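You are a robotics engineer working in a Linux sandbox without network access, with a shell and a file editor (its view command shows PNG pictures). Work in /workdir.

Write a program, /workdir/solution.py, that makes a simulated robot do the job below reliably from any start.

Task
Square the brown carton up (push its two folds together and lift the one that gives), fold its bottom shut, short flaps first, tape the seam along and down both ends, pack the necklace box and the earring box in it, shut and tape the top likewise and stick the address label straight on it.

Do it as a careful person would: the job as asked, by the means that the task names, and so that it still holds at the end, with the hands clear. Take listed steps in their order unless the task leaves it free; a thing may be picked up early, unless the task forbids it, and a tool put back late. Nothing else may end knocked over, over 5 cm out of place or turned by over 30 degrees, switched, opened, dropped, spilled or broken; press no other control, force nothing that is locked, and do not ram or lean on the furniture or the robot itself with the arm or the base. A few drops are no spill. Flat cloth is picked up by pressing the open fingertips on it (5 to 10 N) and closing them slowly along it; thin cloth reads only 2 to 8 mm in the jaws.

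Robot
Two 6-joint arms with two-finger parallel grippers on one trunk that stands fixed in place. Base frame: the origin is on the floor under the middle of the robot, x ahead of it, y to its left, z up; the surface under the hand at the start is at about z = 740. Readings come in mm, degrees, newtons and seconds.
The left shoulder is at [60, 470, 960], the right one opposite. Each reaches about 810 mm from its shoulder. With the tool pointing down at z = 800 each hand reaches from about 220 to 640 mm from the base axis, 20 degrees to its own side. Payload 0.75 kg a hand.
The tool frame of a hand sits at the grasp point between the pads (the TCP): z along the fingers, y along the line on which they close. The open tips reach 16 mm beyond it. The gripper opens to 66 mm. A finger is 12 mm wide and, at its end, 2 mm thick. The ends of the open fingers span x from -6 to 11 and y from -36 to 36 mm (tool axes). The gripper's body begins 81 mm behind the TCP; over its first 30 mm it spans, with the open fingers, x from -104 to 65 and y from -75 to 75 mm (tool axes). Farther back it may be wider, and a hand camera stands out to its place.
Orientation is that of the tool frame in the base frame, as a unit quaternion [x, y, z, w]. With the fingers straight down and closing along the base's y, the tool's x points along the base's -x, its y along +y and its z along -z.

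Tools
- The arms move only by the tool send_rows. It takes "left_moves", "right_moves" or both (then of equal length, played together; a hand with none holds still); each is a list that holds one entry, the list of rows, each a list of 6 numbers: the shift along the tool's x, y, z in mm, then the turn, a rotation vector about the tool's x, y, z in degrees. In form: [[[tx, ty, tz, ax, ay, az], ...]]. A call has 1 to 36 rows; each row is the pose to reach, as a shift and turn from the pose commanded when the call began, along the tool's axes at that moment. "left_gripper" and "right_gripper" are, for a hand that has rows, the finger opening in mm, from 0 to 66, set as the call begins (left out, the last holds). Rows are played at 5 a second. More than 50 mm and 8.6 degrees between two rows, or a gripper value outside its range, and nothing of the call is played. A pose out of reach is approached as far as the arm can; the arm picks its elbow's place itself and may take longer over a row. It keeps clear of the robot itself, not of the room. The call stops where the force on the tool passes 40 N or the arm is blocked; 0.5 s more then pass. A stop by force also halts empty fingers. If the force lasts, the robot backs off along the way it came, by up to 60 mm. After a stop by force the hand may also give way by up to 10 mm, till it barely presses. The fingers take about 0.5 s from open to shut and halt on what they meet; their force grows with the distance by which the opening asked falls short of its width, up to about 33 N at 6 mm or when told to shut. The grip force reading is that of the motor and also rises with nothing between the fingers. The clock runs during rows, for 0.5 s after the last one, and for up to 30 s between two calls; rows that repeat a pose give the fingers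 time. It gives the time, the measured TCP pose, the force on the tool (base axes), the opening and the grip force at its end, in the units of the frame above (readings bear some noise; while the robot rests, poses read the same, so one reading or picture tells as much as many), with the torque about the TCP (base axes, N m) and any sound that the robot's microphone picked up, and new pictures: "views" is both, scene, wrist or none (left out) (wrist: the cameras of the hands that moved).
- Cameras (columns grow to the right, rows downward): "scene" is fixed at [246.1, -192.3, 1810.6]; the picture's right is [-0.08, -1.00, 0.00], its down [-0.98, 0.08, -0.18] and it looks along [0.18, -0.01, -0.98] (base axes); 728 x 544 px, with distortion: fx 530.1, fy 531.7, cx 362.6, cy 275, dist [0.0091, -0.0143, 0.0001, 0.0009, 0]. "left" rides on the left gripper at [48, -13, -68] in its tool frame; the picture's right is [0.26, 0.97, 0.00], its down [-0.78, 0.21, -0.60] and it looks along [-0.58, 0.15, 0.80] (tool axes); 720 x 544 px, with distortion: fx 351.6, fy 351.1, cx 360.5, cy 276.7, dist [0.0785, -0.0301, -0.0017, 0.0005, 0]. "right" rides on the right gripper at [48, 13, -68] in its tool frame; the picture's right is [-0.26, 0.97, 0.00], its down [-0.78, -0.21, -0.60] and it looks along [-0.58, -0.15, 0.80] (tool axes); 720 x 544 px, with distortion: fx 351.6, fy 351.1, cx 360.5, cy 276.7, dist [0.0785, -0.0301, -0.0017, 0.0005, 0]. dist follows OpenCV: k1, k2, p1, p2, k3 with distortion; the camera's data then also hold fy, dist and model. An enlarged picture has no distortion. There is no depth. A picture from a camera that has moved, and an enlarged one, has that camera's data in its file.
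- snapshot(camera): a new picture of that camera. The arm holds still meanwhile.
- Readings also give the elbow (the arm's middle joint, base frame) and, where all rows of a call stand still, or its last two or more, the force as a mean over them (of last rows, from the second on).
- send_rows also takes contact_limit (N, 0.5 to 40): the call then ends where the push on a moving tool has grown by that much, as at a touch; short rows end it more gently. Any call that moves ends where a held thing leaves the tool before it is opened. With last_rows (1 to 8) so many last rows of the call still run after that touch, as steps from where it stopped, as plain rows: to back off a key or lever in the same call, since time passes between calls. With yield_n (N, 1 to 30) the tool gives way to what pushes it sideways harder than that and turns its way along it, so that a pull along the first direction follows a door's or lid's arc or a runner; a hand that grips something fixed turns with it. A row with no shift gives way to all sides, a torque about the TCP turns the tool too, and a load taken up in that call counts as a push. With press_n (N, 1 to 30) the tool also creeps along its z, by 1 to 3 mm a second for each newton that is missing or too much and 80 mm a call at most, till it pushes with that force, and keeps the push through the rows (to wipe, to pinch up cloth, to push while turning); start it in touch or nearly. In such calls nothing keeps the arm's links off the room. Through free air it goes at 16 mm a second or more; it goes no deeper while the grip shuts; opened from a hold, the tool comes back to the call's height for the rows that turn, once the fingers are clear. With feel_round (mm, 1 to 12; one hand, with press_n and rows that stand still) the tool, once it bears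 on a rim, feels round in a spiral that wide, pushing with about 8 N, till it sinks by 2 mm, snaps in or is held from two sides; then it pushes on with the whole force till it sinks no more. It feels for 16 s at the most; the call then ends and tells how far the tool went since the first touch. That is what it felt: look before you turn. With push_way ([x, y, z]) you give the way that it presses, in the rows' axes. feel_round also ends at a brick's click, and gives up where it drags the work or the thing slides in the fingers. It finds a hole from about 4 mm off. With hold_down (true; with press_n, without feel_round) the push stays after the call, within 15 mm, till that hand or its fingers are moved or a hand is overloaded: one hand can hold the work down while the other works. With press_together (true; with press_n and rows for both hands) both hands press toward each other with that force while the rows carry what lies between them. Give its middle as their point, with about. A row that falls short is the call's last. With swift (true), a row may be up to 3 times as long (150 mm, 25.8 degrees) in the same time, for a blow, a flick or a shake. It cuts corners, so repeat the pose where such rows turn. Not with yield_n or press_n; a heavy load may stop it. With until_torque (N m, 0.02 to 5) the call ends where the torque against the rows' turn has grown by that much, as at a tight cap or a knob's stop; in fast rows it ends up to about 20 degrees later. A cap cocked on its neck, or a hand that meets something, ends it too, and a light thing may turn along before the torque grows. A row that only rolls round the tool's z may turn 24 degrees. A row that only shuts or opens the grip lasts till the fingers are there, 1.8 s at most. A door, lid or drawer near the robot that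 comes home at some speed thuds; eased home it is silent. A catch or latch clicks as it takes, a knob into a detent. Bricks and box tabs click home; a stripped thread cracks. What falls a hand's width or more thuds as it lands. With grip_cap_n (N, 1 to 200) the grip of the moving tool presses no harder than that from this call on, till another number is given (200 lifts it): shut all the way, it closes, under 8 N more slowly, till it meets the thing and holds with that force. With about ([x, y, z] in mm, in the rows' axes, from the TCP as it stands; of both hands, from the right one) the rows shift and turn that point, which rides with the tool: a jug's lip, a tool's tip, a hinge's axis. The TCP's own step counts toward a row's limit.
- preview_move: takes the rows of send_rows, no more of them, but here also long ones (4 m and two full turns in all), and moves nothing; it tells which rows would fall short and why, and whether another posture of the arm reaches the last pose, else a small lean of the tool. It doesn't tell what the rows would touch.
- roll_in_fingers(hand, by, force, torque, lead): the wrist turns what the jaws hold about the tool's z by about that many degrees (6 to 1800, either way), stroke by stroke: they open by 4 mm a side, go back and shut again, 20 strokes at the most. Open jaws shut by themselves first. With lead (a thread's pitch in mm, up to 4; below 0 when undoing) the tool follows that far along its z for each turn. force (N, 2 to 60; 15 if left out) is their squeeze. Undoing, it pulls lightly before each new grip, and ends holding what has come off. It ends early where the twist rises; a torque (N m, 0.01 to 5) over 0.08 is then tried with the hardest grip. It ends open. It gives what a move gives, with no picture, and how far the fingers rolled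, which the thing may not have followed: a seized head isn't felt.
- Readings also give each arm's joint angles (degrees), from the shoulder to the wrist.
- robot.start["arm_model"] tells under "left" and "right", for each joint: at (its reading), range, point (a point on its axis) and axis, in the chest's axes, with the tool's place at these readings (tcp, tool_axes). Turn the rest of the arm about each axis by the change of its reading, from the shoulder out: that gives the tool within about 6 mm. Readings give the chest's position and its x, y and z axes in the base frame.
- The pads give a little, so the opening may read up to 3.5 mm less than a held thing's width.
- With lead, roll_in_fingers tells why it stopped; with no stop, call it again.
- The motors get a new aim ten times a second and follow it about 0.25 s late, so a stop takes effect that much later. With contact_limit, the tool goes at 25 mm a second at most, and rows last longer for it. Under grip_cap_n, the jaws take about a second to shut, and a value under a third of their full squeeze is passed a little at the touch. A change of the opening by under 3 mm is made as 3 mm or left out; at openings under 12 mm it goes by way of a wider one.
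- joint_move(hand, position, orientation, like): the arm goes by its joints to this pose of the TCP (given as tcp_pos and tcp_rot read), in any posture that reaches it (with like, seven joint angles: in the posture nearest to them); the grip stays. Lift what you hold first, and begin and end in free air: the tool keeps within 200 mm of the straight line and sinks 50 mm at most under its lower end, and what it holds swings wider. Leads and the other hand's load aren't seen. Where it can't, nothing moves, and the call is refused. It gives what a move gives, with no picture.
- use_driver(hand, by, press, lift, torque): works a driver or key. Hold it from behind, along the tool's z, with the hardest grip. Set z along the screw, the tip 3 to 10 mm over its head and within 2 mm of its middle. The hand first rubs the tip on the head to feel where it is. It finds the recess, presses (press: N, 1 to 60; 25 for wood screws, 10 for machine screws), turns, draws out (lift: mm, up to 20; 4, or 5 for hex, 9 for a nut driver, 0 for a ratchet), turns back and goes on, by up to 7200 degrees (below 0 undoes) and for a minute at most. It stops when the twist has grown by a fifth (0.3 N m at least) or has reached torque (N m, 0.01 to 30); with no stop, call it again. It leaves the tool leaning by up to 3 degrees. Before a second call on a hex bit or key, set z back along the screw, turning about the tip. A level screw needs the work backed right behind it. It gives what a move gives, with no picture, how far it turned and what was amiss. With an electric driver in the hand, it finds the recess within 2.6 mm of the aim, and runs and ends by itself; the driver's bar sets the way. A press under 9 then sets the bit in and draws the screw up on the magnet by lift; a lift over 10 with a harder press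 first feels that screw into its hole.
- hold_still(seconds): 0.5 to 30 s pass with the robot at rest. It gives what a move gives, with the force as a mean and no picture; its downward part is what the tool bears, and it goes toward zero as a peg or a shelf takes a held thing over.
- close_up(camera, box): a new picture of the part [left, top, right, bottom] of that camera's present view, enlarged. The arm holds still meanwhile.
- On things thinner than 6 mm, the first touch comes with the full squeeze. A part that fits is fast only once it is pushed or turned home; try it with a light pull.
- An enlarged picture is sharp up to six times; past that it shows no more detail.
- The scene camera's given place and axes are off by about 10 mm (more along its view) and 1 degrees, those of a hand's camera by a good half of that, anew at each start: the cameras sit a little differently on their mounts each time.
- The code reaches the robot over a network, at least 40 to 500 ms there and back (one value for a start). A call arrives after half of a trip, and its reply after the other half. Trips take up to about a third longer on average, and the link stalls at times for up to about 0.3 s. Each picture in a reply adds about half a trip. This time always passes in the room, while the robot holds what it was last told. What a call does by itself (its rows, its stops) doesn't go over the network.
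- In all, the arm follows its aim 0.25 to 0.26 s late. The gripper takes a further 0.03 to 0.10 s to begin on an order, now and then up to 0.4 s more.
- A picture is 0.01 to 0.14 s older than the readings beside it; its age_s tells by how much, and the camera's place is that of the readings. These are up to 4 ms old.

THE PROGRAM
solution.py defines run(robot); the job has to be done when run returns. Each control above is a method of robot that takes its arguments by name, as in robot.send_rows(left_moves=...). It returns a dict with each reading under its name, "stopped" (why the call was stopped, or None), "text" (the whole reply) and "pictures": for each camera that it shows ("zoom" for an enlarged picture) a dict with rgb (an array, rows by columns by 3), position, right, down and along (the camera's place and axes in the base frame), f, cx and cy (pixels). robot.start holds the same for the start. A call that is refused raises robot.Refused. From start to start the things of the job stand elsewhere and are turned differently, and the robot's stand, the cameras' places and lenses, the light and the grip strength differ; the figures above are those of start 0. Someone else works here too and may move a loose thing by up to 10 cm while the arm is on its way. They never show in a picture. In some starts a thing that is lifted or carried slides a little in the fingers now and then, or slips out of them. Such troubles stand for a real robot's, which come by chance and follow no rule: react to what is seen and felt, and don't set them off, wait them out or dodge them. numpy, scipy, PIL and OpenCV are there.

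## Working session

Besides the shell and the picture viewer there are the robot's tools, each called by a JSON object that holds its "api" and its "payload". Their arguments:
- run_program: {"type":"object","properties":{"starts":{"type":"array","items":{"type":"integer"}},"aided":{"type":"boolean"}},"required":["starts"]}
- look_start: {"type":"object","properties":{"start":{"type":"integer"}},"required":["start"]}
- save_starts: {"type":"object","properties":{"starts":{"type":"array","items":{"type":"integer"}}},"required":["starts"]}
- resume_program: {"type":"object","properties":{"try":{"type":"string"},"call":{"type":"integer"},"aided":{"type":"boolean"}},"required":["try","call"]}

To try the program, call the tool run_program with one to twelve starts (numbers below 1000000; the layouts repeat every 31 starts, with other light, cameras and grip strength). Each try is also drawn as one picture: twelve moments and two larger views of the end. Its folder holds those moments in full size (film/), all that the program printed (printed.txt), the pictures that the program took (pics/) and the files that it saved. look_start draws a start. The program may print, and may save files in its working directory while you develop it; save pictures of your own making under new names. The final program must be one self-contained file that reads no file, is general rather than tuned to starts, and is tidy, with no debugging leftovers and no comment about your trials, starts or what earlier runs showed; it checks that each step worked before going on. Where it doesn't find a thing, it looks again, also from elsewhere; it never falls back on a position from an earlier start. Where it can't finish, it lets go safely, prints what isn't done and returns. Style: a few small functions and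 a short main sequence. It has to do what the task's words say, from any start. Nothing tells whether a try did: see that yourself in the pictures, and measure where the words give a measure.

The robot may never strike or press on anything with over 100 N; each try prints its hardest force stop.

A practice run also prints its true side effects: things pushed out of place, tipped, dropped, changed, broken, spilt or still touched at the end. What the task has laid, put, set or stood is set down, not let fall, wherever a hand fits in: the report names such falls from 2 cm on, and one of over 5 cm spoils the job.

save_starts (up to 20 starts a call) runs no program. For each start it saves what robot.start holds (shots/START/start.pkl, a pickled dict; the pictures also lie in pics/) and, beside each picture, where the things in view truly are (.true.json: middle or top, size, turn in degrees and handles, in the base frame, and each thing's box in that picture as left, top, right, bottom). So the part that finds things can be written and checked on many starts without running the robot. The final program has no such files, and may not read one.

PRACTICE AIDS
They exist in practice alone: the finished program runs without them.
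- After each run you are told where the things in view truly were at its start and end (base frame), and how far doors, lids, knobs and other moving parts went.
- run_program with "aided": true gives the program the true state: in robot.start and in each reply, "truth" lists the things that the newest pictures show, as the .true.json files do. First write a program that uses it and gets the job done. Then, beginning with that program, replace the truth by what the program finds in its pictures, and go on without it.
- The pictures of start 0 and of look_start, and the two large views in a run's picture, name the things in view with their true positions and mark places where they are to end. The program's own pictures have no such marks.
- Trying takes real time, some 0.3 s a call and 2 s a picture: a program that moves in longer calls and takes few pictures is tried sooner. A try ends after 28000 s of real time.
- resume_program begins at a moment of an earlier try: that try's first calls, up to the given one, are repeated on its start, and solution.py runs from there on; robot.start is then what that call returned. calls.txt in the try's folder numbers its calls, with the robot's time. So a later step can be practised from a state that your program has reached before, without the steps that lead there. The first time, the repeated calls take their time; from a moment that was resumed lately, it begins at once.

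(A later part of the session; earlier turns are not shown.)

```bash
cd /workdir; cat src/s9_main*
```

```text
# ---------------------------------------------------------------- the job

def until(job, done, action, *arguments, tries=3):
    """Repeat an action till its result is seen."""
    for _ in range(tries):
        if done():
            return
        action(job, *arguments)
    if not done():
        raise Trouble(f'{action.__name__.replace("_", " ")} did not work')


def get_ready(job):
    for hand in SIDE:
        job.bot.jump(hand)
    job.things.clear()
    job.leaflet = calibrate(job.bot, 50 * job.retries)
    job.fixed.append(job.leaflet)
    job.survey()


def make_room(job):
    choose_places(job)
    clear_the_way(job)


def bring_carton(job, place):
    until(job, lambda: not job.carton.lying, stand_up)
    within = (15, 5) if job.retries else (30, 9)
    until(job, lambda: near(job.carton, place, *within), carry if job.carton.upper[3] < 30 else slide_shut, place)


def square_carton(job):
    if job.carton.shear < 20:
        until(job, lambda: near(job.carton, job.squaring_place, 18, 7), drag_flat)
    until(job, lambda: abs(job.carton.shear - 90) < 12, square_up)


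def shut_and_tape(job, place):
    bring_carton(job, place)
    if min(job.carton.upper[1::2]) < 30:
        until(job, lambda: min(job.carton.upper[::2]) > 50, fold_short_flaps)
        for side in SHORT_FLAPS:
            crimp(job, side)
            until(job, lambda: job.carton.upper[side] > 80, crimp, side)
    bare = bare_ends(job)
    if 1 in bare:
        tape_far_half(job)
    if -1 in bare:
        tape_near_half(job)
    if bare:
        put_gun_down(job)
        job.measure(job.carton)
        if bare_ends(job):
            raise Trouble('a part of the seam has no tape')


def turn_carton(job):
    until(job, lambda: job.carton.lower[0], turn_over)


def pack_boxes(job):
    for item, side in zip(ITEMS, (1, -1)):
        if item.name not in job.packed:
            bring_carton(job, job.top_place)
            until(job, lambda: max(job.carton.upper[1::2]) < -7, spread_long_flaps)
            pack_item(job, item.name, side)


def shut_top(job):
    job.gun_rest = job.gun_home
    shut_and_tape(job, job.top_place)


def put_gun_back(job):
    until(job, lambda: not job.things['tape gun'].upside_down, flip_gun)
    bring_gun(job, job.gun_rest.place)


def stick_label(job):
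    if not job.label:
        if not job.bot.left.held:
            bring_carton(job, job.top_place)
            peel_label(job)
        lay_label(job)
    press_label(job)


STEPS = [('find the things', get_ready), ('make room', make_room), ('square the carton up', square_carton),
         ('fold and tape the bottom', lambda job: shut_and_tape(job, job.bottom_place)),
         ('turn the carton over', turn_carton), ('pack the two boxes', pack_boxes),
         ('fold and tape the top', shut_top), ('put the tape gun back', put_gun_back), ('stick the label on', stick_label)]


def let_go(job):
    """End all pressing and take the hands away. What they carry stays in them."""
    bot = job.bot
    for hand, arm in bot.arms.items():
        bot.jump(hand)
        if arm.held and arm.opening < 15 and not isinstance(arm.held, Label):
            job.things[arm.held.name], arm.held = arm.held.moved(*arm.pose).variants()[0], None
        arm.busy = False
        if not arm.held and 1 < arm.opening < 60:
            with suppress(Trouble):
                bot.grip(hand, min(66, arm.opening + 35))
    for hand, arm in bot.arms.items():
        if isinstance(arm.held, Gun):
            park_gun(job)
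        elif np.abs(arm.goal - WATCH[hand]).max() > 5:
            with suppress(Trouble):
                bot.go(hand, shifted(arm.aim, -25 * arm.aim[1][:, 2] * (not arm.held)), speed=8)
            with suppress(Trouble):
                rise(bot, [hand], 120 if arm.held else 70)
    job.withdraw()


def put_down(job):
    """Lay down the tape gun or a box that a hand still carries."""
    if job.bot.right.held:
        put_gun_down(job)
    if isinstance(job.bot.left.held, Item):
        set_item_down(job)


def recover(job):
    """After a mishap, free the hands and find everything again."""
    let_go(job)
    for name in ('carton', 'tape gun'):
        if name in job.things:
            job.find(job.things[name])
    for item in [thing for thing in job.things.values() if isinstance(thing, Item)]:
        find_item(job, item)
    put_down(job)
    if job.gun_home:
        put_gun_back(job)


def attempt(job, step, most=6):
    for job.retries in range(most):
        try:
            if job.retries:
                recover(job)
            return step(job)
        except Trouble as trouble:
            if job.retries == most - 1:
                raise
            print(f'Trying again: {trouble}.')


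def run(robot):
    job = Job(robot)
    for done, (_, step) in enumerate(STEPS):
        try:
            attempt(job, step)
        except Exception as trouble:
            for action in (let_go, put_down):
                with suppress(Trouble):
                    action(job)
            print(f'Stopped: {trouble}. Not done: {", ".join(what for what, _ in STEPS[done:])}.')
            return
    print('The carton is packed, taped and labelled.')
```

```bash
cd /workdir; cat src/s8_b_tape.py
```

```text
# ---------------------------------------------------------------- the tape gun

PADS = np.array([4, 0, 8.])
GUN_HELD = Gun().but(centre=PADS + ry(-58) @ [88, 18, 2], R=ry(-58))
HANDLE = 20.3
AXLE = TOP + 12
WALL = END + 12
WAITING, SHOWING = (190, 105, 0, -150), (70, 120, 45, -150)


def gun_way(gun, raised, lean, height=0, spin=0):
    """The right hand on the handle, with the lying gun raised by so many degrees about its roller."""
    level = rz(gun.yaw)
    R = level @ ry(-lean) @ DOWN @ rz(spin)
    return gun.at(148, -18, 0) + level @ ry(raised) @ [-233, 0, 29] - R @ PADS + Z * (height - 29), R


def drag_gun(job, place, shares=(1,), spins=(0,)):
    """Take the lying gun by its handle and slide it to a place, or a share of the way. Gives it as it then lies."""
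    bot = job.bot

    def way(gun, share, spin):
        return [gun_way(step, 0, 0, 0, spin) for step in blend(gun, place, np.linspace(0, share, 4))]

    def planner(gun):
        options = {key: [gun_way(gun, 0, 0, height, key[1]) for height in (100, 35)] + way(gun, *key)
                   for key in itertools.product(shares, spins)}
        return [Plan('right', options, 66, job.room('tape gun'), cost=lambda share, spin: 25 * (1 - share) + spin / 30)]

    gun, plan = engage(job, 'tape gun', planner)
    bot.go('right', *plan.poses[1:3])
    bot.settle('right')
    bot.grip('right', 0)
    bot.grip('right', 0)
    if not 18 < bot.right.opening < 27:
        raise Trouble('the handle is not between the fingers')
    job.gun_home = job.gun_home or gun
    bot.go('right', *way(gun, *plan.key)[1:], speed=12, turn=4)
    job.things['tape gun'], = blend(gun, place, plan.key[:1])
    return job.things['tape gun']


def release_gun(job, gun):
    job.bot.grip('right', 66)
    rise(job.bot, ['right'], 100)
    job.things['tape gun'] = gun
    job.find(gun)
    job.withdraw()


def move_gun(job, place):
    release_gun(job, drag_gun(job, place, (1, .5, .25), (0, 180)))


def bring_gun(job, place):
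    until(job, lambda: near(job.things['tape gun'], place, 25, 12), move_gun, place, tries=5)


def flip_gun(job):
    """Stand a gun that lies on its wrong side up, spin it half round and lay it down again."""
    bring_gun(job, job.raising_place)
    gun = drag_gun(job, job.raising_place)
    steps = ([(15, 20), (30, 45), (42, 48), (62, 28), (62, 28, 30)] + [(62, 0, 60, spin) for spin in range(0, 181, 45)]
             + [(*step, 180) for step in ((62, 28, 30), (62, 28, 0), (38, 24, 0), (13, 10, 0), (0, 0, 0))])
    job.bot.go('right', *(gun_way(gun, *step) for step in steps), speed=10, turn=4)
    release_gun(job, gun.placed(np.r_[gun.at(0, -36, 0)[:2], gun.yaw]))


def hanging(gun):
    """The right hand with the gun hanging upright above where it was raised."""
    return gun_way(gun, 66, 56, 105)[0], gun_way(gun, 0, 32)[1]


def take_gun(job):
    """Stand the gun up on its roller, so that it comes to hang in the fingers at a slant."""
    bot = job.bot
    gun = drag_gun(job, job.raising_place)
    steps = (15, 20), (30, 55), (42, 80), (50, 72), (62, 60), (76, 46)
    bot.go('right', *(gun_way(gun, *step) for step in steps), speed=12, turn=4)
    bot.right.held = GUN_HELD
    del job.things['tape gun']
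    bot.go('right', gun_way(gun, 76, 46, 45), hanging(gun), speed=10, turn=3)
    roll(job, WAITING, turn=3)


def put_gun_down(job):
    bot, gun = job.bot, Gun().placed(job.raising_place)
    bot.go('right', hanging(gun), gun_way(gun, 62, 66, 40), speed=15, turn=3)
    bot.go('right', gun_way(gun, 62, 66), speed=6)
    bot.right.held, job.things['tape gun'] = None, gun
    bot.go('right', *(gun_way(gun, *step) for step in ((50, 72), (38, 66), (26, 45), (13, 20), (0, 0))), speed=10, turn=4)
    bot.go('right', *(gun_way(step, 0, 0) for step in blend(gun, job.gun_rest.place)[1:]), speed=12, turn=4)
    release_gun(job, job.gun_rest)


def see_gun_seat(job):
    """See, at two slants, how the gun has slid and turned in the plane between the fingers. It may be pried out of that a little."""
    arm, evidences = job.bot.right, []
    for station in (SHOWING, WAITING):
        roll(job, station, turn=3)
        job.bot.settle('right')
        gun = arm.held.moved(*arm.pose)
        plane = gun.centre, gun.R @ rx(-90)
        evidences += [evidence.seen_from(*plane) for evidence in job.look_at(gun)]
    gun = gun.seen_from(*plane)
    pried = [gun.but(centre=gun.R @ (rz(angle) - np.eye(3)) @ [88, 18, 0], R=gun.R @ rz(angle)) for angle in (-5, -2.5, 0, 2.5, 5)]
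    seen = best_fit(evidences, pried, 25, 15)
    quality, share = judge(evidences, seen.sketch(), seen.place)
    if quality < .3 or share < 1:
        raise Lost('the tape gun is not seen in the hand')
    arm.held = gun.placed(seen.place).moved(*plane).seen_from(*arm.pose)


def seat_gun(job):
    """See the waiting gun's seat. If it hangs too crosswise to resist prying, tip the hand till it swings in."""
    arm, axis = job.bot.right, job.carton.R
    job.withdraw()
    for friction in (18, 24, 30, None):
        see_gun_seat(job)
        roll(job, WAITING, turn=3)
        (p, R), slant = arm.aim, np.degrees(np.arccos(arm.held.R[2, 0]))
        if slant < 39.5 or not friction:
            return
        job.bot.go('right', (p, axis @ rx(34 - slant - friction) @ axis.T @ R), (p, R), turn=3)


def ready_gun(job):
    """Have the gun wait in the hand, with the fingers well on its handle."""
    arm = job.bot.right
    for leeway in (14, 16, 20):
        if not arm.held:
            take_gun(job)
        seat_gun(job)
        along, _, across = arm.held.R.T @ (PADS - arm.held.centre)
        if max(abs(across + 3), -98 - along) < leeway and arm.opening > HANDLE:
            return
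        put_gun_down(job)
    raise Trouble('the tape gun does not stay in place in the fingers')


def roller_at(carton, held, x, z, tilt, y=0, force=(0, 0), lean=0):
    """Tool pose and load with the roller's axle at x, z of the carton, pushed back by a force along x and z."""
    G, force = carton.R @ rx(lean) @ ry(tilt) @ np.column_stack([-Z, -X, Y]), carton.R @ [force[0], 0, force[1]]
    grip = held.R.T @ (PADS - held.centre)
    lever = G @ (ROLLER - grip)
    prying = (cross(lever, force) + cross(G @ (held.middle - grip), -Z * held.weight)) @ G[:, 2] / 1000
    R = G @ rz(-4.5 * np.tanh(prying / .9) - .3 * prying) @ held.R.T
    return carton.at(x, y, z) - lever - R @ PADS, R, wrench(force, lever + R @ PADS)


def gun_room(carton, *stations):
    return [box.moved(*roller_at(carton, GUN_HELD, *station)[:2]) for station in stations for box in GUN_HELD.boxes() + GRIPPER]


def roll(job, *stations, **pace):
    """Take the roller through stations, leaning where the arm's reach asks for it. Gives how often tape came off."""
    bot, before = job.bot, len(job.bot.sounds)

    def reachable(station):
        poses = {lean: roller_at(job.carton, bot.right.held, *station, lean=lean) for lean in (0, 2, 4, 6, 9, 12, -3, -6)}
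        return poses[min(poses, key=lambda lean: .8 * abs(lean) + overstretch('right', poses[lean], 52)
                         + 20 * lack(joint_margin(inverse('right', poses[lean], bot.right.goal)), 2))]

    bot.go('right', *map(reachable, stations), **pace)
    return bot.sounds[before:].count('rip')


def park_gun(job):
    """Take the gun from wherever it is at the carton to where it waits."""
    arm, carton = job.bot.right, job.carton
    x, y, z = carton.R.T @ (arm.held.moved(*arm.aim).at(*ROLLER) - carton.centre)
    if x > END and y > -100:
        roll(job, (140, z + 3, 46), (145, 40, 36, -130), speed=10, turn=3)
    elif x < END:
        roll(job, (x - 12 * (x < -END), 90, 12, y), speed=10, turn=3)
    roll(job, WAITING, speed=12, turn=3)


def roll_on_wall(job, way, heights, tilt):
    """Run the roller along a short wall, harder each time, till the tape is heard to come off."""
    heard = 0
    for force in np.array([9.5, 11, 12.5]) + min(job.retries, 3) * .7:
        push = (0, (way * force, 0))
        heard += roll(job, (way * WALL, heights[0], tilt), (way * WALL, heights[0], tilt, *push), speed=5)
        heard += roll(job, (way * WALL, heights[1], tilt, *push), (way * (WALL + 2), heights[1], tilt), speed=4)
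        if heard >= 2:
            return
        roll(job, *((way * (WALL + 14), z, tilt) for z in heights[::-1]), speed=8)
        if job.bot.right.opening < HANDLE:
            raise Trouble('the tape gun has slid in the fingers')


def land_roller(job, x, tilt, push):
    """Press the roller on the seam and learn from the arm's give how far the gun stands out of the hand."""
    arm = job.bot.right
    roll(job, (x, AXLE + 8, tilt), speed=8)
    for force in (5, push, push, push):
        roll(job, (x, AXLE, tilt, 0, (0, force)), speed=5)
        early = arm.pose[0][2] - arm.aim[0][2] - 2
        if abs(early) > 3:
            arm.held = arm.held.moved(arm.held.R[:, 0] * early, np.eye(3))
        elif force == push:
            return
    raise Trouble('the roller does not bear on the seam')


def roll_on_top(job, first, last, tilts):
    """Run the roller along the seam, harder each time, till the tape is heard to come off."""
    for push in np.array([10.5, 12.5, 14.5]) + min(job.retries, 2):
        land_roller(job, first, tilts[0], push)
        if roll(job, (last, AXLE, tilts[1], 0, (0, push)), speed=5) >= 2:
            return
        roll(job, (last, AXLE + 14, tilts[1]), speed=8)


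def tape_far_half(job):
    """With the flaps held at the near end, tape from the middle of the seam on and down the far wall."""
    if not job.carton.shut:
        shut_long_flaps(job)
    hold_flaps(job)
    ready_gun(job)
    roll(job, (50, 100, 20, -90), (15, 95, 25), turn=3)
    roll_on_top(job, 15, 100, (25, 28))
    high = (42, 47, 37)[job.retries % 3]
    roll(job, (102, AXLE + 5, 30), (WALL + 4, AXLE + 3, 42), (WALL + 7, high, 50), speed=6, turn=3)
    roll_on_wall(job, 1, (high, 0), 50)
    park_gun(job)
    job.bot.left.busy = False
    if not leave(job, ['left'], job.carton, job.carton.folded(LONG_FLAPS, 43), height=80).shut:
        raise Trouble('the tape does not hold the flaps')


def steady_plan(job, carton):
    """The closed left hand on the flap beside the seam, clear of the gun's way up the near wall."""
    room = job.room() + gun_room(carton, (-140, 0, 0), (-122, 0, 8), (-122, 50, 8))
    options = {(x, y, bearing, dip, turn): [tip_at(carton.at(x, y, TOP + z), aimed(carton.yaw + bearing, dip, turn)) for z in (32, 0)]
               for x in (-50, -25, 0) for y in (25, 40, 55) for bearing in (-35, -50, -65) for dip in (35, 45, 55)
               for turn in (0, 90, 180, -90)}
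    return Plan('left', options, 0, room, cost=lambda *key: (key[1] + overstretch('left', options[key][1], 62)) / 2)


def tape_near_half(job):
    """Tape up the near wall and along the seam, onto the first piece."""
    bot = job.bot
    ready_gun(job)
    carton, plan = engage(job, 'carton', lambda carton: [steady_plan(job, carton)])
    bot.go('left', plan.poses[1], speed=6)
    bear_down(job, 20)
    roll(job, (-30, 90, 0, -140), (-155, 70, 0, -60), (-150, 5, 0), turn=3)
    bot.settle('right')
    roll_on_wall(job, -1, (2, 53), 2)
    roll(job, (-134, 55, 2), speed=4)
    bot.left.busy = False
    bot.go('left', plan.poses[0], shifted(plan.poses[0], carton.R @ [-30, 110, 40]), speed=12)
    roll(job, (-135, 100, 8), speed=10)
    job.withdraw()
    with suppress(Lost):
        job.measure(carton)
    roll(job, (-88, 100, 10), speed=10)
    bot.settle('right')
    roll_on_top(job, -88, 30, (10, 15))
    park_gun(job)


def is_taped(carton, views, middle, along):
    """Whether tape is seen all along a stretch of the seam, given by its middle and half its run in the carton's frame."""
    points = carton.centre + (middle + np.multiply.outer(np.linspace(-1, 1, 9), along)[:, None]
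                              + np.multiply.outer([-52, -44, 44, 52, -13, 13], Y)) @ carton.R.T

    def rows(view):
        warmth = np.log(view.sample(points, cv2.GaussianBlur(view.rgb, (0, 0), 1)) + 15.) @ [1, 0, -1]
        in_view = view.sample(points, (~covered(view)).astype(np.uint8)).all(1)
        return in_view & (warmth[:, 4:].min(1) > np.median(warmth[:, :4], 1) + .2)

    return np.any([rows(view) for view in views], 0).all()


def bare_ends(job):
    """The halves of the seam, 1 the far and -1 the near one, that lack tape on top or down their wall."""
    carton, bare = job.carton, []
    if not carton.shut:
        return [1, -1]
    job.withdraw()
    views = [job.bot.view(camera) for camera in ('scene', *SIDE)]
    for way, hand in ((1, 'right'), (-1, 'left')):
        wall = np.array([way * END, 0, 28])
        job.peer(hand, carton.at(*wall), [carton.at(*wall) + rz(turn) @ carton.R @ X * way * 230 + Z * 220 for turn in (0, -20, -35, -50, -65)])
        views.append(job.bot.view(hand))
        if not (is_taped(carton, views, np.array([way * 48, 0, TOP]), X * 48) and is_taped(carton, views[-1:], wall, Z * 16)):
            bare.append(way)
    job.withdraw()
    return bare


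# ---------------------------------------------------------------- the label

def label_grip(label, bearing, dip, turn, gap=0, height=0):
    """The left fingers above and below the free end of a label that lies level."""
    R = label.R @ ry(dip) @ aimed(bearing, 0, turn)
    return tip_at(label.at(-35, -bearing * .3, height) - R[:, 2] * gap, R)


def label_place(carton):
    return Label(carton.at(0, 36.5, TOP), carton.R)


def laying_plan(job, carton, bearing, turn):
    return Plan('left', {(): [label_grip(label_place(carton), bearing, 24, turn, 0, height) for height in (74, 38, 18, 8)]}, 0, job.room())


def peel_label(job):
    bot = job.bot

    def cost(bearing, turn):
        with suppress(NoWay):
            return lack(laying_plan(job, job.carton, bearing, turn).score, 5) + abs(bearing + 30) / 5
        return np.inf

    def planner(feeder):
        options = {key: [label_grip(feeder, key[0], 15, key[1], *back) for back in ((40, 0), (0, 0), (0, 15), (10, 60))]
                   for key in itertools.product((-45, -30, -15, 0, 15), (90, -90))}
        return [Plan('left', options, 30, job.room('label feeder') + feeder.boxes()[:1], cost=cost)]

    feeder, plan = engage(job, 'label feeder', planner)
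    bot.go('left', plan.poses[1], speed=6)
    bot.settle('left', .8)
    bot.grip('left', 0)
    bot.left.held, job.label_hold = Label(feeder.centre, feeder.R).seen_from(*bot.left.pose), plan.key
    bot.go('left', plan.poses[2], speed=4)
    bot.go('left', plan.poses[3], speed=8)


def dab_plan(job, label, xs, room):
    return Plan('right', {key: [tip_at(label.at(x, 0, z), aimed(*key)) for x, z in [(xs[0], 33)] + [(x, 3) for x in xs]]
                          for key in itertools.product((20, 40, 60, 80), (60, 70, 80), (0, 90, 180, -90))}, 0, room)


def dab(job, label, plan, x, *stages):
    job.bot.go('right', *(tip_at(label.at(x, 0, z), aimed(*plan.key), Z * force) for z, force in stages), speed=7)


def lay_label(job):
    """Hold the label over its flap, dab its far end down and let go of it."""
    bot, (bearing, turn) = job.bot, job.label_hold
    carton, plan = engage(job, 'carton', lambda carton: [laying_plan(job, carton, bearing, turn)])
    for pose in plan.poses[1:]:
        bot.go('left', pose, speed=5)
        bot.settle('left')
    label, bot.left.held = label_place(carton), None
    job.label = label
    dabs = dab_plan(job, label, [30], job.room() + bulk(bot.left))
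    travel(bot, 'right', dabs.joints[0], job.room(), 0)
    dab(job, label, dabs, 30, (5, 0), (0, 6))
    bot.grip('left', 10)
    back = -label.R @ rz(bearing) @ X
    bot.go('left', shifted(plan.poses[-1], back * 25), speed=4)
    bot.go('left', shifted(plan.poses[-1], back * 70 + Z * 40), speed=8)
    job.withdraw(['left'])
    dab(job, label, dabs, 30, (33, 0))


def press_label(job):
    """Dab the label down from end to end and see that it lies straight."""
    label, xs = job.label, (38, 15, 0, -14, -28, -38)
    plan = dab_plan(job, label, xs, job.room())
    travel(job.bot, 'right', plan.joints[0], job.room(), 0)
    for x in xs:
        dab(job, label, plan, x, (17, 0), (5, 0), (0, 6), (17, 0))
    carton = leave(job, ['right'], job.carton, height=90)
    job.label = job.measure(label_place(carton))
    if not near(job.label, label_place(carton).place, 30, 8):
        raise Trouble('the label is not straight')
```

```bash
cd /workdir; cat src/s7_senses.py src/s5_vision.py
```

```text
# ---------------------------------------------------------------- knowing where things are

WATCH = {hand: postures(hand, *eye_pose(hand, np.array([215, 410 * s - 25, 1240]), (430, -70, 860), 0, 21))[0]
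         for hand, s in SIDE.items()}
ITEMS = [Item('necklace box', (120, 50, 30), 'teal'), Item('earring box', (70, 50, 34), 'pink')]


def table_edges(views):
    """x of the wooden table's front edge and y of its left edge: the last lines along which it gets much brighter."""
    def step(ahead, along, point):
        grid = np.array([[point(a, b) for b in along] for a in ahead], float)
        changes = []
        for view in views:
            colour = np.log(view.sample(grid) + 15.)
            colour[view.sample(grid, (~covered(view)).astype(np.uint8)) == 0] = np.nan
            changes.append(colour[4:] - colour[:-4])
        changes = np.ma.masked_invalid(np.concatenate(changes, 1))
        change = np.ma.median(changes, 1).filled(0) @ [2, 0, -1] * ramp(changes.count(1).min(1), 0, 25)
        return ahead[np.flatnonzero(change >= max(.15, change.max() * .45)).max(initial=0)]

    front = step(range(172, 380, 3), range(-450, 150, 8), lambda x, y: (x, y, TABLE))
    return front, step(range(460, 150, -3), range(front + 20, 800, 6), lambda y, x: (x, y, TABLE))


class Job:
    """The robot and what it knows of the things round it."""

    def __init__(self, robot):
        self.bot, self.things, self.fixed, self.packed, self.retries = Bot(robot), {}, list(SURROUNDINGS), set(), 0
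        self.gun_home = self.label = None

    @property
    def carton(self):
        return self.things['carton']

    def room(self, *without):
        return self.fixed + [box for name, thing in self.things.items() if name not in without for box in thing.boxes()]

    def withdraw(self, hands=SIDE):
        """Take those of the hands that are free to where they watch the work."""
        for arm in map(self.bot.arms.get, hands):
            if not arm.busy and not arm.held and np.abs(arm.goal - WATCH[arm.hand]).max() > 2:
                travel(self.bot, arm.hand, WATCH[arm.hand], self.room())

    def evidence(self, views, thing):
        top = skin(thing.boxes(), 1e3)[:, 2].max()
        hiding = [box for name, near in self.things.items() for box in near.boxes()
                  if name != thing.name and box.centre[2] > top + 10]
        hiding += [box.moved(*arm.pose) for arm in self.bot.arms.values() for box in arm.cargo() if arm.held.name != thing.name]
        return [Evidence(view, hiding) for view in views]

    def look_at(self, thing):
        """Evidence from enlarged pictures of all cameras that have the thing in view."""
        corners, views = skin(thing.boxes(), 1e3), []
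        margin = max(30, 125 - thing.half[0])
        region = np.vstack([corners + [x, y, 0] for x in (-margin, margin) for y in (-margin, margin)])
        for camera, view in self.bot.whole_views.items():
            if camera in SIDE:
                if isinstance(self.bot.arms[camera].held, Gun) and not isinstance(thing, Gun):
                    continue
                (p, R), (offset, mount), view = self.bot.arms[camera].pose, camera_mount(camera), copy.copy(view)
                view.eye = p + R @ offset, R @ mount
            pixels = view.pixels(skin(thing.boxes(), 30))
            if ((pixels > 0) & (pixels < view.size)).all(1).mean() > .2:
                views.append(self.bot.view(camera, view.box_round(region)))
        return self.evidence(views, thing)

    def measure(self, *guesses):
        """Look for a thing round its guessed places and shapes, and keep the one that fits best."""
        for _ in range(3):
            evidences = self.look_at(guesses[0])
            thing = best_fit(evidences, guesses, 110, 35)
            if norm(thing.place[:2] - guesses[0].place[:2]) < 30:
                break
            guesses = [thing]
        quality, seen = judge(evidences, thing.sketch(), thing.place)
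        if quality < thing.fair_fit or seen < .4:
            raise Lost(f'the {thing.name} is not seen')
        self.things[thing.name] = thing
        return thing

    def peer(self, hand, target, places):
        """Turn a hand's camera on the target from the first of the places that it reaches well."""
        options = {(rank, roll): [eye_pose(hand, place, target, roll)] for rank, place in enumerate(places) for roll in range(-150, 181, 30)}
        travel(self.bot, hand, Plan(hand, options, 66, self.room(), cost=lambda rank, _: rank * 5).joints[0], self.room(), 66)

    def search(self, *guesses, reach=200, turn=180):
        """Look for a thing all over the table; failing that, with each free hand from nearer by."""
        self.withdraw()
        views, target = [self.bot.view(camera) for camera in ('scene', *SIDE)], guesses[0].centre
        free = [hand for hand, arm in self.bot.arms.items() if not arm.busy and not arm.held]
        for hand in [None] + sorted(free, key=lambda hand: norm(shoulder(hand) - target)):
            with suppress(Lost, NoWay):
                if hand:
                    self.withdraw()
                    home = unit((shoulder(hand) - target) * [1, 1, 0])
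                    self.peer(hand, target, [np.r_[(target + home * back)[:2], 1150] for back in range(60, 400, 60)])
                    views += [self.bot.view(hand), self.bot.view()]
                return self.measure(best_fit(self.evidence(views, guesses[0]), guesses, reach, turn))
        raise Lost(f'the {guesses[0].name} was not found')

    def find(self, thing):
        """Look for a thing that may have moved or fallen."""
        try:
            return self.measure(*thing.variants())
        except Lost:
            return self.search(*thing.variants(), reach=300)

    def survey(self):
        self.withdraw()
        self.front, self.left_edge = table_edges([self.bot.view(camera) for camera in ('scene', *SIDE)])
        self.fixed.append(span((175, self.left_edge + 50, TABLE), (1100, 1100, 830)))
        self.search(Feeder().placed((570, self.left_edge - 170, 0)), turn=75)
        self.search(Gun().placed((490, -480, 0)), turn=60)
        for item in ITEMS:
            self.search(item.placed((self.front + 160, self.left_edge - 170, 0)), turn=90)
        self.search(Carton().resting().placed((470, -200, -90)))


def best_fit(evidences, guesses, reach, turn):
    return max((fit(evidences, guess, reach, turn) for guess in guesses),
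               key=lambda thing: 2 * score(evidences, thing) + judge(evidences, thing.sketch(), thing.place)[0])


def engage(job, name, planner):
    """Take hands to the starts of their plans for a thing and look again. Gives the thing and the plans, fitted to it."""
    for _ in range(3):
        before = job.things[name]
        plans = planner(before)
        job.withdraw([hand for hand in SIDE if all(plan.hand != hand for plan in plans)])
        for plan in plans:
            travel(job.bot, plan.hand, plan.joints[0], job.room(), plan.opening)
        now = job.measure(before)
        if norm(now.place[:2] - before.place[:2]) < 12 and abs(wrap(now.yaw - before.yaw)) < 4:
            turn = rz(now.yaw - before.yaw)
            for plan in plans:
                plan.poses = [(now.centre + turn @ (p - before.centre), turn @ R, *load) for p, R, *load in plan.poses]
            return now, *plans
    raise Trouble(f'the {name} does not keep still')


def push_flaps(job, plans):
    job.bot.follow({plan.hand: plan.poses[1:] for plan in plans}, speed=8)
    if any(norm(arm.aim[0] - arm.pose[0]) > 20 for arm in job.bot.arms.values()):
        raise Trouble('a flap does not give way')


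def leave(job, hands, *expected, height=70):
    """Take the hands away and see what has become of the thing."""
    rise(job.bot, hands, height)
    job.things[expected[0].name] = expected[0]
    job.withdraw()
    return job.measure(*expected)


# ---------------------------------------------------------------- fitting a thing's sketch to pictures

DIRECTIONS = 12
COLOURS = ['ribbed', 'teal', 'pink', 'red', 'white', 'brown']
CUBE_EDGES = np.array([[np.roll([(-1, a, b), (1, a, b)], k, 1) for a in (-1, 1) for b in (-1, 1)] for k in range(3)])


def ramp(value, low, high):
    return np.clip((value - low) / (high - low), 0, 1)


def colour_maps(rgb):
    """For each pixel, from 0 to 1, how well it has each of the colours."""
    image = cv2.GaussianBlur(rgb.astype(np.float32), (0, 0), 1) + 4
    top = image.max(2)
    r, g, b = np.moveaxis(image, 2, 0) / top
    grey = ramp(np.minimum(np.minimum(r, g), b), .62, .76)
    pink = ramp(r + b - 2 * g, .03, .1) * ramp(r - b, -.1, -.03) * ramp(b, .5, .6) * ramp(top, 90, 130)
    maps = {'teal': ramp(g - r, .1, .25) * ramp(g, .72, .82), 'pink': pink, 'white': grey * ramp(top, 130, 180) * (1 - pink),
            'red': ramp(r - g, .45, .55) * ramp(g - b, .22, .14),
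            'brown': ramp(r - b, .17, .27) * ramp(g - b, .05, .11) * ramp(r - g, .5, .4)}
    bleached = .6 * ramp(image.min(2), 235, 250)
    return {colour: np.maximum(share, bleached) for colour, share in maps.items()}


def edge_maps(rgb):
    """For each pixel, from 0 to 1, how clearly an edge runs there in each direction; last, a ribbed edge of card."""
    r, g, b = np.moveaxis(np.log(cv2.GaussianBlur(rgb.astype(np.float32), (0, 0), .8) + 15), 2, 0)
    image = cv2.merge([(r + g + b) / 3, 2 * (r - g), 1.5 * (g - b)])
    across, down = (cv2.Sobel(image, cv2.CV_32F, i, 1 - i, scale=1 / 8) for i in (1, 0))
    x, y = np.meshgrid(*[np.arange(-7, 8)] * 2)
    maps = []
    for angle in np.arange(DIRECTIONS) * 180 / DIRECTIONS:
        c, s = float(cos(angle)), float(sin(angle))
        kernel = np.exp(-(x * c + y * s) ** 2 / 24 - (y * c - x * s) ** 2 / .5)
        kernel = np.where(kernel > .13, kernel, 0)[np.ix_(kernel.max(1) > .13, kernel.max(0) > .13)]
        slope = cv2.filter2D(cv2.addWeighted(down, c, across, -s, 0), -1, kernel / kernel.sum())
        maps.append(np.sqrt(cv2.transform(slope * slope, np.ones((1, 3)))))
    strongest = cv2.dilate(reduce(np.maximum, maps), np.ones((5, 5))) + .006
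    ribbed = ramp(np.sqrt(np.abs(cv2.cornerMinEigenVal(r, 7))), .04, .18)
    return [(strength / strongest) ** 2 for strength in maps] + [ribbed]


def covered(view, boxes=()):
    """Mask of the pixels that the arms and these boxes take, or that show nothing."""
    shapes = [box.skin(60) for box in boxes]
    for hand, (q, opening) in view.arms.items():
        p, R = forward(hand, q)
        shapes += [p + (FINGER + Y * opening / 2) * [1.05, side, 1] @ R.T for side in (1, -1)]
        if hand != view.camera:
            parts = arm_boxes(hand, q, opening)
            shapes += [box.grown(8).skin(60) for box in parts[:5]] + [box.grown(22).skin(60) for box in parts[7:]]
    mask = (view.rgb.max(2) == 0).astype(np.uint8)
    for points in shapes:
        points = points[(points - view.eye[0]) @ view.eye[1][:, 2] > 8]
        if len(points) > 2:
            cv2.fillConvexPoly(mask, cv2.convexHull(view.pixels(points).astype(np.int32)), 1)
    mask[[0, -1]] = mask[:, [0, -1]] = 1
    return cv2.dilate(mask, np.ones((9, 9))) > 0


class Evidence:
    """A view as maps that speak for (above 0) or against (below 0) an edge or a colour at each pixel."""

    def __init__(self, view, hiding=()):
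        self.view, self.open, self.stacks = view, ~covered(view, hiding), {}
        colours = colour_maps(view.rgb)
        self.edges = [(edges * 150).astype(np.uint8) for edges in edge_maps(view.rgb)]
        self.colours = [((200 * colours[colour] - 100) * self.open).astype(np.int8) for colour in COLOURS[1:]]

    def maps(self, slack):
        """All maps in hundredths, with their edges widened by so many pixels."""
        if slack not in self.stacks:
            if len(self.stacks) > 2:
                del self.stacks[next(iter(self.stacks))]
            wide = [cv2.dilate(edges, np.ones((2 * slack + 1,) * 2)) for edges in self.edges]
            usual = [max(30, int(cv2.mean(edges, self.open.view(np.uint8))[0]) * (slack > 0)) for edges in wide]
            wide = [cv2.subtract(edges, level, dtype=cv2.CV_8S) * self.open for edges, level in zip(wide, usual)]
            self.stacks[slack] = np.array(wide + self.colours).ravel()
        return self.stacks[slack]

    def seen_from(self, p, R):
        """The same, with its camera given in another frame."""
        new = copy.copy(self)
        new.view = copy.copy(self.view)
        new.view.eye = R.T @ (self.view.eye[0] - p), R.T @ self.view.eye[1]
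        return new


class Sketch:
    """A thing's look: solids that may hide its other parts, its edges, and patches (points, colour, weight)."""

    def __init__(self, solids, lines, patches, step=6):
        starts, ends = np.array(lines, float).transpose(1, 0, 2)
        lengths = np.linalg.norm(ends - starts, axis=1)
        counts = 1 + (lengths / step).astype(int)
        line = np.repeat(np.arange(len(counts)), counts)
        ways = ((ends - starts) / lengths[:, None])[line]
        along = np.concatenate([np.arange(.5, count) for count in counts]) * (lengths / counts)[line]
        rows = [np.c_[starts[line] + ways * along[:, None], ways, np.tile([-1, 1], (len(line), 1))]]
        rows = np.vstack(rows + [np.c_[points, np.tile([0, 0, 0, COLOURS.index(colour), weight * len(line) / len(points)], (len(points), 1))]
                                 for points, colour, weight in patches])
        self.solids, self.points, self.ways = solids, rows[:, :3], rows[:, 3:6]
        self.colours, self.weights = rows[:, 6].astype(int), rows[:, 7]

    def moved(self, p, R):
        new = copy.copy(self)
        new.points, new.ways, new.solids = p + self.points @ R.T, self.ways @ R.T, [box.moved(p, R) for box in self.solids]
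        return new

    def marks(self, view, place, most=9999):
        """The points that face the view with the thing at a place (x, y, yaw): where, their map and their weight."""
        R, origin = rz(place[2]), np.r_[place[:2], 0]
        keep = np.linspace(0, len(self.points) - 1, min(most, len(self.points))).astype(int)
        keep = keep[in_sight((view.eye[0] - origin) @ R, self.points[keep], self.solids)]
        points = origin + self.points[keep] @ R.T
        run = view.pixels(points + self.ways[keep] @ R.T) - view.pixels(points)
        direction = np.round(heading(run.T) * DIRECTIONS / 180).astype(int) % DIRECTIONS
        weights = self.weights[keep]
        return points, np.where(self.colours[keep] < 0, direction, DIRECTIONS + self.colours[keep]), weights


def box_lines(box):
    return box.spots(CUBE_EDGES[box.half > 2.5].reshape(-1, 2, 3)).tolist()


def ring(points):
    return list(zip(points, np.roll(points, 1, 0)))


def rectangle(x0, x1, y0, y1, z):
    return ring([(x0, y0, z), (x1, y0, z), (x1, y1, z), (x0, y1, z)])


def circle(x, y, z, radius, count=36):
    return np.array([(x + radius * cos(a), y + radius * sin(a), z) for a in np.arange(count) * 360 / count])


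def area(x0, x1, y0, y1, z, step=10):
    return np.array([(x, y, z) for x in np.linspace(x0, x1, int((x1 - x0) / step) + 2)
                     for y in np.linspace(y0, y1, int((y1 - y0) / step) + 2)])


def in_sight(eye, points, solids):
    free = np.ones(len(points), bool)
    for box in solids:
        start = box.R.T @ (points - box.centre).T
        way = (box.R.T @ (eye - box.centre))[:, None] - start + 1e-9
        middle, half = -start / way, np.abs(np.maximum(box.half - .3, .01)[:, None] / way)
        free &= np.maximum((middle - half).max(0), 0) > (middle + half).min(0)
    return free


def agreement(evidence, sketch, place, shifts=np.zeros((1, 2)), slack=0, most=9999):
    """For each shift of the place, the sum of what a view says for the sketch; and the weight of all that faces it."""
    view = evidence.view
    points, kinds, weights = sketch.marks(view, place, most)
    if not len(points):
        return np.zeros(len(shifts)), 1
    lens = view.eye[1] @ view.K.T
    seen, moves = ((points - view.eye[0]) @ lens).astype(np.float32), (shifts @ lens[:2]).astype(np.float32)
    u, v, depth = (seen[:, k] + moves[:, k, None] for k in range(3))
    (width, height), depth = view.size, np.maximum(depth, 1)
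    u, v = (np.clip(w / depth + .5, 0, size - 1).astype(np.int32) for w, size in ((u, width), (v, height)))
    maps = evidence.maps(min(int(slack * view.K[0, 0] / norm(view.eye[0] - points.mean(0))), 8))
    return maps[(kinds * height + v) * width + u] @ weights / 100, np.abs(weights).sum() + 1e-9


def scan(evidences, sketch, place, reach, turn, step, turn_step, most=9999):
    """Scores on a grid of places round the given one, best first."""
    def grid(half, step):
        return np.arange(-int(half / step), int(half / step) + 1) * step

    shifts = np.array([(x, y) for x in grid(reach[0], step) for y in grid(reach[1], step)], float)
    rows = []
    for yaw in place[2] + grid(turn, turn_step):
        sums = [agreement(e, sketch, (*place[:2], yaw), shifts, step * .7, most) for e in evidences]
        score = sum(total for total, _ in sums) / sum(weight for _, weight in sums)
        rows.append(np.column_stack([place[:2] + shifts, np.full(len(shifts), yaw), score]))
    rows = np.vstack(rows)
    return rows[np.argsort(-rows[:, 3])]


def locate(evidences, sketch, place, reach, turn, step=5):
    """The place (x, y, yaw) within reach and turn of the given one where the sketch fits best, or is near and as good."""
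    def worth(row):
        return row[..., 3] - .04 * ramp(np.linalg.norm(row[..., :2] - place[:2], axis=-1), 12, 30)

    per_mm = np.degrees(1 / np.abs(sketch.points[:, :2] - sketch.points[:, :2].mean(0)).max()) * 1.3
    rows = scan(evidences, sketch, np.array(place, float), np.broadcast_to(reach, 2), turn, step, step * per_mm, 360)
    found = [np.array(place, float)]
    while len(rows) and len(found) < 5:
        found.append(rows[worth(rows).argmax()])
        rows = rows[np.abs(rows[:, :3] - found[-1][:3]) @ [1, 1, 1 / per_mm] > 3 * step]
    for half, fine in ((step, step / 3.5), (step / 3.4, .4)):
        found = [scan(evidences, sketch, row[:3], (half, half), min(turn, half * per_mm), fine, fine * per_mm)[0] for row in found]
    return max(found, key=worth)[:3]


def judge(evidences, sketch, place):
    """How well what is seen of the sketch fits, and what share of it is seen."""
    said, seen, whole = np.zeros(3)
    for evidence in evidences:
        total, weight = agreement(evidence, sketch, place, slack=2)
        points, _, weights = sketch.marks(evidence.view, place)
        u, v = np.clip(evidence.view.pixels(points) + .5, 0, evidence.view.size - 1).astype(int).T
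        said, seen, whole = said + total[0], seen + np.abs(weights) @ evidence.open[v, u], whole + weight
    return said / max(seen, 1e-9), seen / whole * len(evidences)
```

```bash
cd /workdir; cat src/s6_things.py; cat dev/vw.py
```

```text
# ---------------------------------------------------------------- the things of the job

LONG, WIDE, TALL, FLAP, CARD = 210, 150, 101, 75, 3.5
TOP, END = (TALL + CARD) / 2, LONG / 2 + CARD
SHORT_FLAPS, LONG_FLAPS = (0, 2), (1, 3)
ROLLER = np.array([141.5, -48.5, 0])


class Thing(Box):
    """Something with a level x axis. Its parts, as boxes, and its look are given in its own frame."""
    weight, middle, fair_fit = 0, (0, 0, 0), .33

    @property
    def place(self):
        return np.r_[self.centre[:2], self.yaw]

    def placed(self, place, lift=0):
        return self.but(centre=np.r_[place[:2], self.centre[2] + lift], R=rz(place[2] - self.yaw) @ self.R)

    def boxes(self):
        return [part.moved(self.centre, self.R) for part in self.parts()]

    def sketch(self, *focus):
        home = self.placed((0, 0, 0))
        return self.look(*focus).moved(home.centre, home.R)

    def shaped(self, evidences):
        """The same, in the shape that fits the views best."""
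        return self

    def variants(self):
        """The ways that it may lie after a mishap."""
        return [self]


class Item(Thing):
    """A small box to be packed, with its x along its length."""

    def __init__(self, name, size, colour):
        super().__init__((0, 0, TABLE + size[2] / 2), np.eye(3), size)
        self.name, self.colour = name, colour

    def parts(self):
        return [span(-self.half, self.half)]

    def look(self):
        a, b, c = self.half - [5, 5, 0]
        lines = box_lines(self.parts()[0]) + rectangle(-a, a, -b, b, c)
        sides = span(-self.half * [1, 1, .5], self.half * [1, 1, .5]).skin(14)
        sides = sides[(np.abs(sides) > self.half - .1).sum(1) == 1]
        return Sketch(self.parts(), lines, [(area(-a, a, -b, b, c), self.colour, .6), (sides, self.colour, .4)], 4)

    def variants(self):
        a, b, c = sorted(2 * self.half, reverse=True)
        return [Item(self.name, size, self.colour).placed(self.place) for size in ((a, b, c), (a, c, b))]


class Label(Thing):
    name = 'label'

    def __init__(self, centre, R):
        super().__init__(centre, R, (90, 60, 0))

    def parts(self):
        return [span(-self.half, self.half)]

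    def look(self):
        return Sketch([], rectangle(-45, 45, -30, 30, 0), [(area(-42, 42, -27, 27, 0), 'white', .5)], 4)


class Feeder(Thing):
    """The label feeder, with its origin in the middle of the label and its x from the label's free end inward."""
    name = 'label feeder'

    def __init__(self):
        super().__init__((0, 0, TABLE + 75), np.eye(3), (190, 120, 0))

    def parts(self):
        """Its body, and a margin round the label's free end, which a touch would pull off."""
        return [span((-21, -60, -75), (97, 60, 0)), span((-45, -30, -4), (-21, 30, 0)).grown(8)]

    def look(self):
        body = span((-12, -60, -75), (97, 60, -1))
        rim = np.vstack([area(0, 90, y, y + 16, 0) for y in (-54, 38)] + [area(54, 90, -30, 30, 0)])
        return Sketch([body], box_lines(body) + rectangle(-45, 45, -30, 30, 0) * 2,
                      [(area(-10, 40, -25, 25, 0), 'white', .2), (rim, 'white', -.2)], 4)


class Gun(Thing):
    """The tape gun on its side, with its x from the handle to the roller."""
    name, weight, middle = 'tape gun', 4.5, (10, 0, 0)

    def __init__(self):
        super().__init__((0, 0, TABLE + 29), np.eye(3), (307, 125, 58))

    @property
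    def upside_down(self):
        return self.R[2, 2] < -.9

    def parts(self):
        return [span((-153, -30, -17), (-27, -6, 17)), span((-14, -44, -29), (92, 61, 29)), span((90, -60, -29), (153, -20, 29))]

    def look(self):
        handle = span((-153, -30, -15), (-27, -6, 15))
        roll = [Box((39, 8.8, 1), rz(turn), (90, 52, 48)) for turn in (0, 60, 120)]
        rims = [(39, 8.8, 25, 52.5), (39, 8.8, -23, 52.5), (39, 8.8, 25, 36), (*ROLLER[:2], 25, 12, 12), (*ROLLER[:2], -25, 12, 12)]
        faces = [(-90 + x, -18 + 12 * cos(a), 15 * sin(a)) for x in range(-55, 56, 10) for a in (0, 90, 180, 270)]
        plate = [(x, y, -28) for x, y in ((-36, -32), (98, -43), (141, -53), (147, -43), (70, 26), (-36, 22))]
        sketch = Sketch([handle, span((-36, -36, -28), (76, 22, -26))] + roll,
                        box_lines(handle) + ring(plate) + [line for rim in rims for line in ring(circle(*rim))],
                        [(np.array(faces), 'red', .3), (np.vstack([circle(39, 8.8, z, 26) for z in (25, -23)]), 'red', .3)], 4)
        return sketch.moved(Z * 2, ry(4)) if self.upside_down else sketch

    def variants(self):
        return [Gun().but(R=rx(roll)).placed(self.place) for roll in (0, 180)]


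class Carton(Thing):
    """x runs along the seam and z out of the end that is in work. Sides 0 and 2 are the short walls, at +x and -x.

    shear is the angle between the walls; upper and lower are the flaps' angles at +z and -z, 0 when open, 90 when shut.
    """
    name = 'carton'

    def __init__(self):
        super().__init__((0, 0, 0), rx(90), (LONG, WIDE, TALL + 2 * FLAP))
        self.upper, self.lower, self.shear = (0, 0, 0, 0), (0, 0, 0, 0), 2

    @property
    def lying(self):
        return abs(self.R[2, 1]) > .7

    @property
    def shut(self):
        return min(self.upper[1::2]) > 75

    @property
    def fair_fit(self):
        """Flat, its creases hardly show."""
        return .25 if self.shear < 20 else .33

    def folded(self, sides, angle):
        return self.but(upper=tuple(angle if side in sides else old for side, old in enumerate(self.upper)))

    def turned_over(self):
        return self.but(R=rz(self.yaw), upper=(0,) * 4, lower=(90,) * 4).resting()

    def variants(self):
        if self.lower[0]:
            return [self, self.but(upper=(50,) * 4)]
        lying, standing = (self.but(R=rz(self.yaw) @ rx(roll)).resting() for roll in (90, 0))
        if min(self.upper) > 70:
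            return [standing, self.but(R=rz(self.yaw) @ rx(-90)).resting(), self.turned_over(), lying, standing.folded(LONG_FLAPS, 30)]
        if self.lying:
            return [lying.but(shear=shear).resting() for shear in (2, 25, 50, 75, 95)] + [standing.but(shear=90)]
        return [standing, standing.but(upper=(50,) * 4), lying]

    def resting(self):
        """The same, on the table."""
        lowest = min(box.centre[2] - np.abs(box.R[2]) @ box.half for box in self.boxes())
        return self.placed(self.place, TABLE - lowest)

    def wall(self, side):
        """A wall's middle, its axes with x outward, and its width, in the carton's frame."""
        short, lean = side in SHORT_FLAPS, self.shear - 90
        axes = rz(90 * side + lean * short)
        inner = rz(90 * side) @ X * LONG / 2 if short else rz(90 * side + lean) @ X * WIDE / 2
        return inner + axes[:, 0] * CARD / 2, axes, WIDE if short else LONG

    def flap(self, side, angle, end=1):
        """A flap's hinge and its axes, x outward and z toward its free edge, in the carton's frame."""
        middle, axes, _ = self.wall(side)
        return middle + Z * end * (TALL / 2 - CARD * (side in SHORT_FLAPS)), axes @ rx(90 - 90 * end) @ ry(-angle)

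    def on_flap(self, side, angle, out, along, up):
        hinge, axes = self.flap(side, angle)
        return self.at(*hinge + axes @ [out, along, up])

    def plate(self, side, angle, end=1):
        hinge, axes = self.flap(side, angle, end)
        return Box(hinge + axes[:, 2] * FLAP / 2, axes, (CARD, self.wall(side)[2] - 6, FLAP))

    def parts(self):
        walls = [Box(*self.wall(side)[:2], (CARD, self.wall(side)[2], TALL - 2 * CARD * (side in SHORT_FLAPS))) for side in range(4)]
        return walls + [self.plate(side, angle, end) for end, angles in ((1, self.upper), (-1, self.lower))
                        for side, angle in enumerate(angles) if angle is not None]

    def look(self, side=None):
        """The whole carton, or one of its upper flaps."""
        parts = self.parts()
        shown = parts if side is None else [self.plate(side, self.upper[side])]
        spots, rim = np.array(list(itertools.product((-1, 1), (-.6, .6), (-.5, .5)))), np.linspace((0, -1, 1), (0, 1, 1), 20)
        return Sketch(parts, [line for box in shown for line in box_lines(box)],
                      [(np.vstack([box.spots(spots) for box in shown]), 'brown', .25),
                       (np.vstack([box.spots(rim) for box in shown[-8:]]), 'ribbed', .25 if side is None else .6)], 7)

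    def racked(self, shear):
        """The same at another shear. Lying, its highest wall stays over where it was."""
        shift = self.R[:, 0] * WIDE / 2 * (cos(self.shear) - cos(shear)) * self.lying
        return self.moved(shift, np.eye(3)).but(shear=shear).resting()

    def shaped(self, evidences):
        shears = np.minimum(self.shear + np.arange(-12, 13, 2), 135) if self.lying else np.arange(81, 99, 1.5)
        cartons = [self.racked(shear) for shear in np.unique(np.where(shears < 20, 2, shears))]
        rows = [scan(evidences, each.sketch(), each.place, (6, 6), 0, 1.5, 1)[0] for each in cartons]
        carton, row = max(zip(cartons, rows), key=lambda pair: pair[1][3])
        carton = carton.placed(row[:3])
        for side in () if self.lying else LONG_FLAPS if self.shut else range(4):
            def worth(angle):
                sketch = carton.folded([side], angle).sketch(side)
                said = sum(agreement(evidence, sketch, carton.place)[0][0] for evidence in evidences)
                return said / sketch.weights.sum() - .14 * ramp(abs(angle - self.upper[side]), 3, 14)

            angles = np.clip(self.upper[side] + np.arange(-48, 49, 3), -45, 130 if side in SHORT_FLAPS else 92)
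            carton = carton.folded([side], max(set(angles), key=worth))
        return carton


def score(evidences, thing):
    sketch = thing.sketch()
    sums = [agreement(evidence, sketch, thing.place) for evidence in evidences]
    return sum(total[0] for total, _ in sums) / sum(weight for _, weight in sums)


def fit(evidences, guess, reach, turn):
    """The thing near the guess, in place and shape, that fits the views best."""
    rough = guess.placed(locate(evidences, guess.sketch(), guess.place, reach, turn))
    thing = rough.shaped(evidences)
    if thing is rough:
        return thing
    again = thing.placed(locate(evidences, thing.sketch(), thing.place, 25, 4))
    if norm(again.place[:2] - thing.place[:2]) > 3:
        again = again.but(upper=guess.upper).shaped(evidences)
        again = again.placed(locate(evidences, again.sketch(), again.place, 5, 3))
    return again


import sys,glob,pickle,cv2
sys.path.insert(0,'/workdir')
from mont import mont
import re,json
for f in sorted(glob.glob('/workdir/src/s[0-9]_*.py')): exec(compile(open(f).read(),f,'exec'))
np.set_printoptions(precision=1, suppress=True, linewidth=200)
def load_views(run):
    d=glob.glob(f'/workdir/runs/{run}')[0]; L=pickle.load(open(d+'/views.pkl','rb'))
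    fs=sorted(glob.glob(d+'/pics/*.png'),key=lambda f:int(f.split('/')[-1].split('_')[0]))
    fs=[f for f in fs if not f.split('/')[-1].startswith('000')][-len(L):] if len(L) else []
    out=[]
    for f,s in zip(fs,L):
        v=View.__new__(View); vars(v).update(s); v.file=f; v.rgb=np.ascontiguousarray(cv2.imread(f)[...,::-1]); out.append(v)
        j=json.load(open(f[:-4]+'.json')) if not hasattr(v,'lens') else None
        if j is None: v.K=np.array([[v.focal[0],0,v.middle[0]],[0,v.focal[1],v.middle[1]],Z])
        else: v.lens=np.array(j.get('dist',np.zeros(5)),float)
        v.rgb=cv2.undistort(v.rgb,v.K,v.lens)
        assert f.endswith(('zoom' if v.zoom else v.camera)+'.png'),(f,v.camera)
    return out
def draw(v,lines=(),dots=None,sc=1,gain=1,text=None,col=(255,255,0)):
    im=cv2.convertScaleAbs(cv2.resize(v.rgb[...,::-1],None,fx=sc,fy=sc,interpolation=cv2.INTER_AREA if sc<1 else cv2.INTER_CUBIC),alpha=gain)
    for L in lines:
        uv=(v.pixels(np.array(L,float))+.5)*sc-.5
        if np.abs(uv).max()<5e3: cv2.polylines(im,[np.round(uv*8).astype(np.int32)],False,col,1,cv2.LINE_AA,3)
    if dots is not None:
        for u in np.round((v.pixels(dots)+.5)*sc-.5).astype(int): cv2.circle(im,tuple(int(x) for x in u),1,col,-1)
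    if text is not None: cv2.putText(im,str(text),(4,16),0,.55,(0,255,255),2)
    return im
def save(ims,cols): cv2.imwrite('/workdir/pics/a.png',mont(ims,cols))
def all_truth(views):
    T={}
    for v in views: T.update(v.truth)
    return T
def over(v,thing,sc=1,crop=True,gain=1,pad=15):
    pts,kinds,w=thing.sketch().marks(v,thing.place); P=pts[kinds<DIRECTIONS]
    im=cv2.convertScaleAbs(cv2.resize(v.rgb[...,::-1],None,fx=sc,fy=sc,interpolation=cv2.INTER_AREA if sc<1 else cv2.INTER_CUBIC),alpha=gain)
    uv=np.round((v.pixels(P)+.5)*sc-.5).astype(int); ok=(uv>=0).all(1)&(uv<im.shape[1::-1]).all(1)
    for u in uv[ok]: cv2.rectangle(im,(int(u[0]),int(u[1])),(int(u[0])+1,int(u[1])+1),(255,255,0),-1)
    if crop and ok.any(): lo=np.maximum(uv[ok].min(0)-pad,0); hi=uv[ok].max(0)+pad; im=im[lo[1]:hi[1],lo[0]:hi[0]]
    return im
def tile(ims,width=1500):
    rows=[[]]
    for im in ims:
        if sum(i.shape[1]+4 for i in rows[-1])+im.shape[1]>width and rows[-1]: rows.append([])
        rows[-1].append(im)
    out=np.zeros((sum(max(i.shape[0] for i in r)+4 for r in rows),max(sum(i.shape[1]+4 for i in r) for r in rows),3),np.uint8); y=0
    for r in rows:
        x=0
        for i in r: out[y:y+i.shape[0],x:x+i.shape[1]]=i; x+=i.shape[1]+4
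        y+=max(i.shape[0] for i in r)+4
    cv2.imwrite('/workdir/pics/a.png',out)
def thaw(o):
    if isinstance(o, dict) and '__c' in o:
        c = globals()[o['__c']]; n = c.__new__(c); vars(n).update(thaw(o['v'])); return n
    if isinstance(o, dict): return {k: thaw(v) for k, v in o.items()}
    if isinstance(o, list): return [thaw(v) for v in o]
    return o
_V={}
def get_fit(run,k):
    if run not in _V: _V.clear(); _V[run]=load_views(run),pickle.load(open(f'/workdir/runs/{run}/fits.pkl','rb'))
    V,F=_V[run]; idx,g,r,reach,turn,who=F[k]
    return [V[i] for i in idx if i>=0],thaw(g),thaw(r)
def show_fit(run,ks,sc=.7,thing=None,width=1500):
    ims=[]
    for k in ks:
        vs,g,r=get_fit(run,k); ims+=[over(v,thing or r,sc,gain=1.2) for v in vs]
    tile(ims,width)
```

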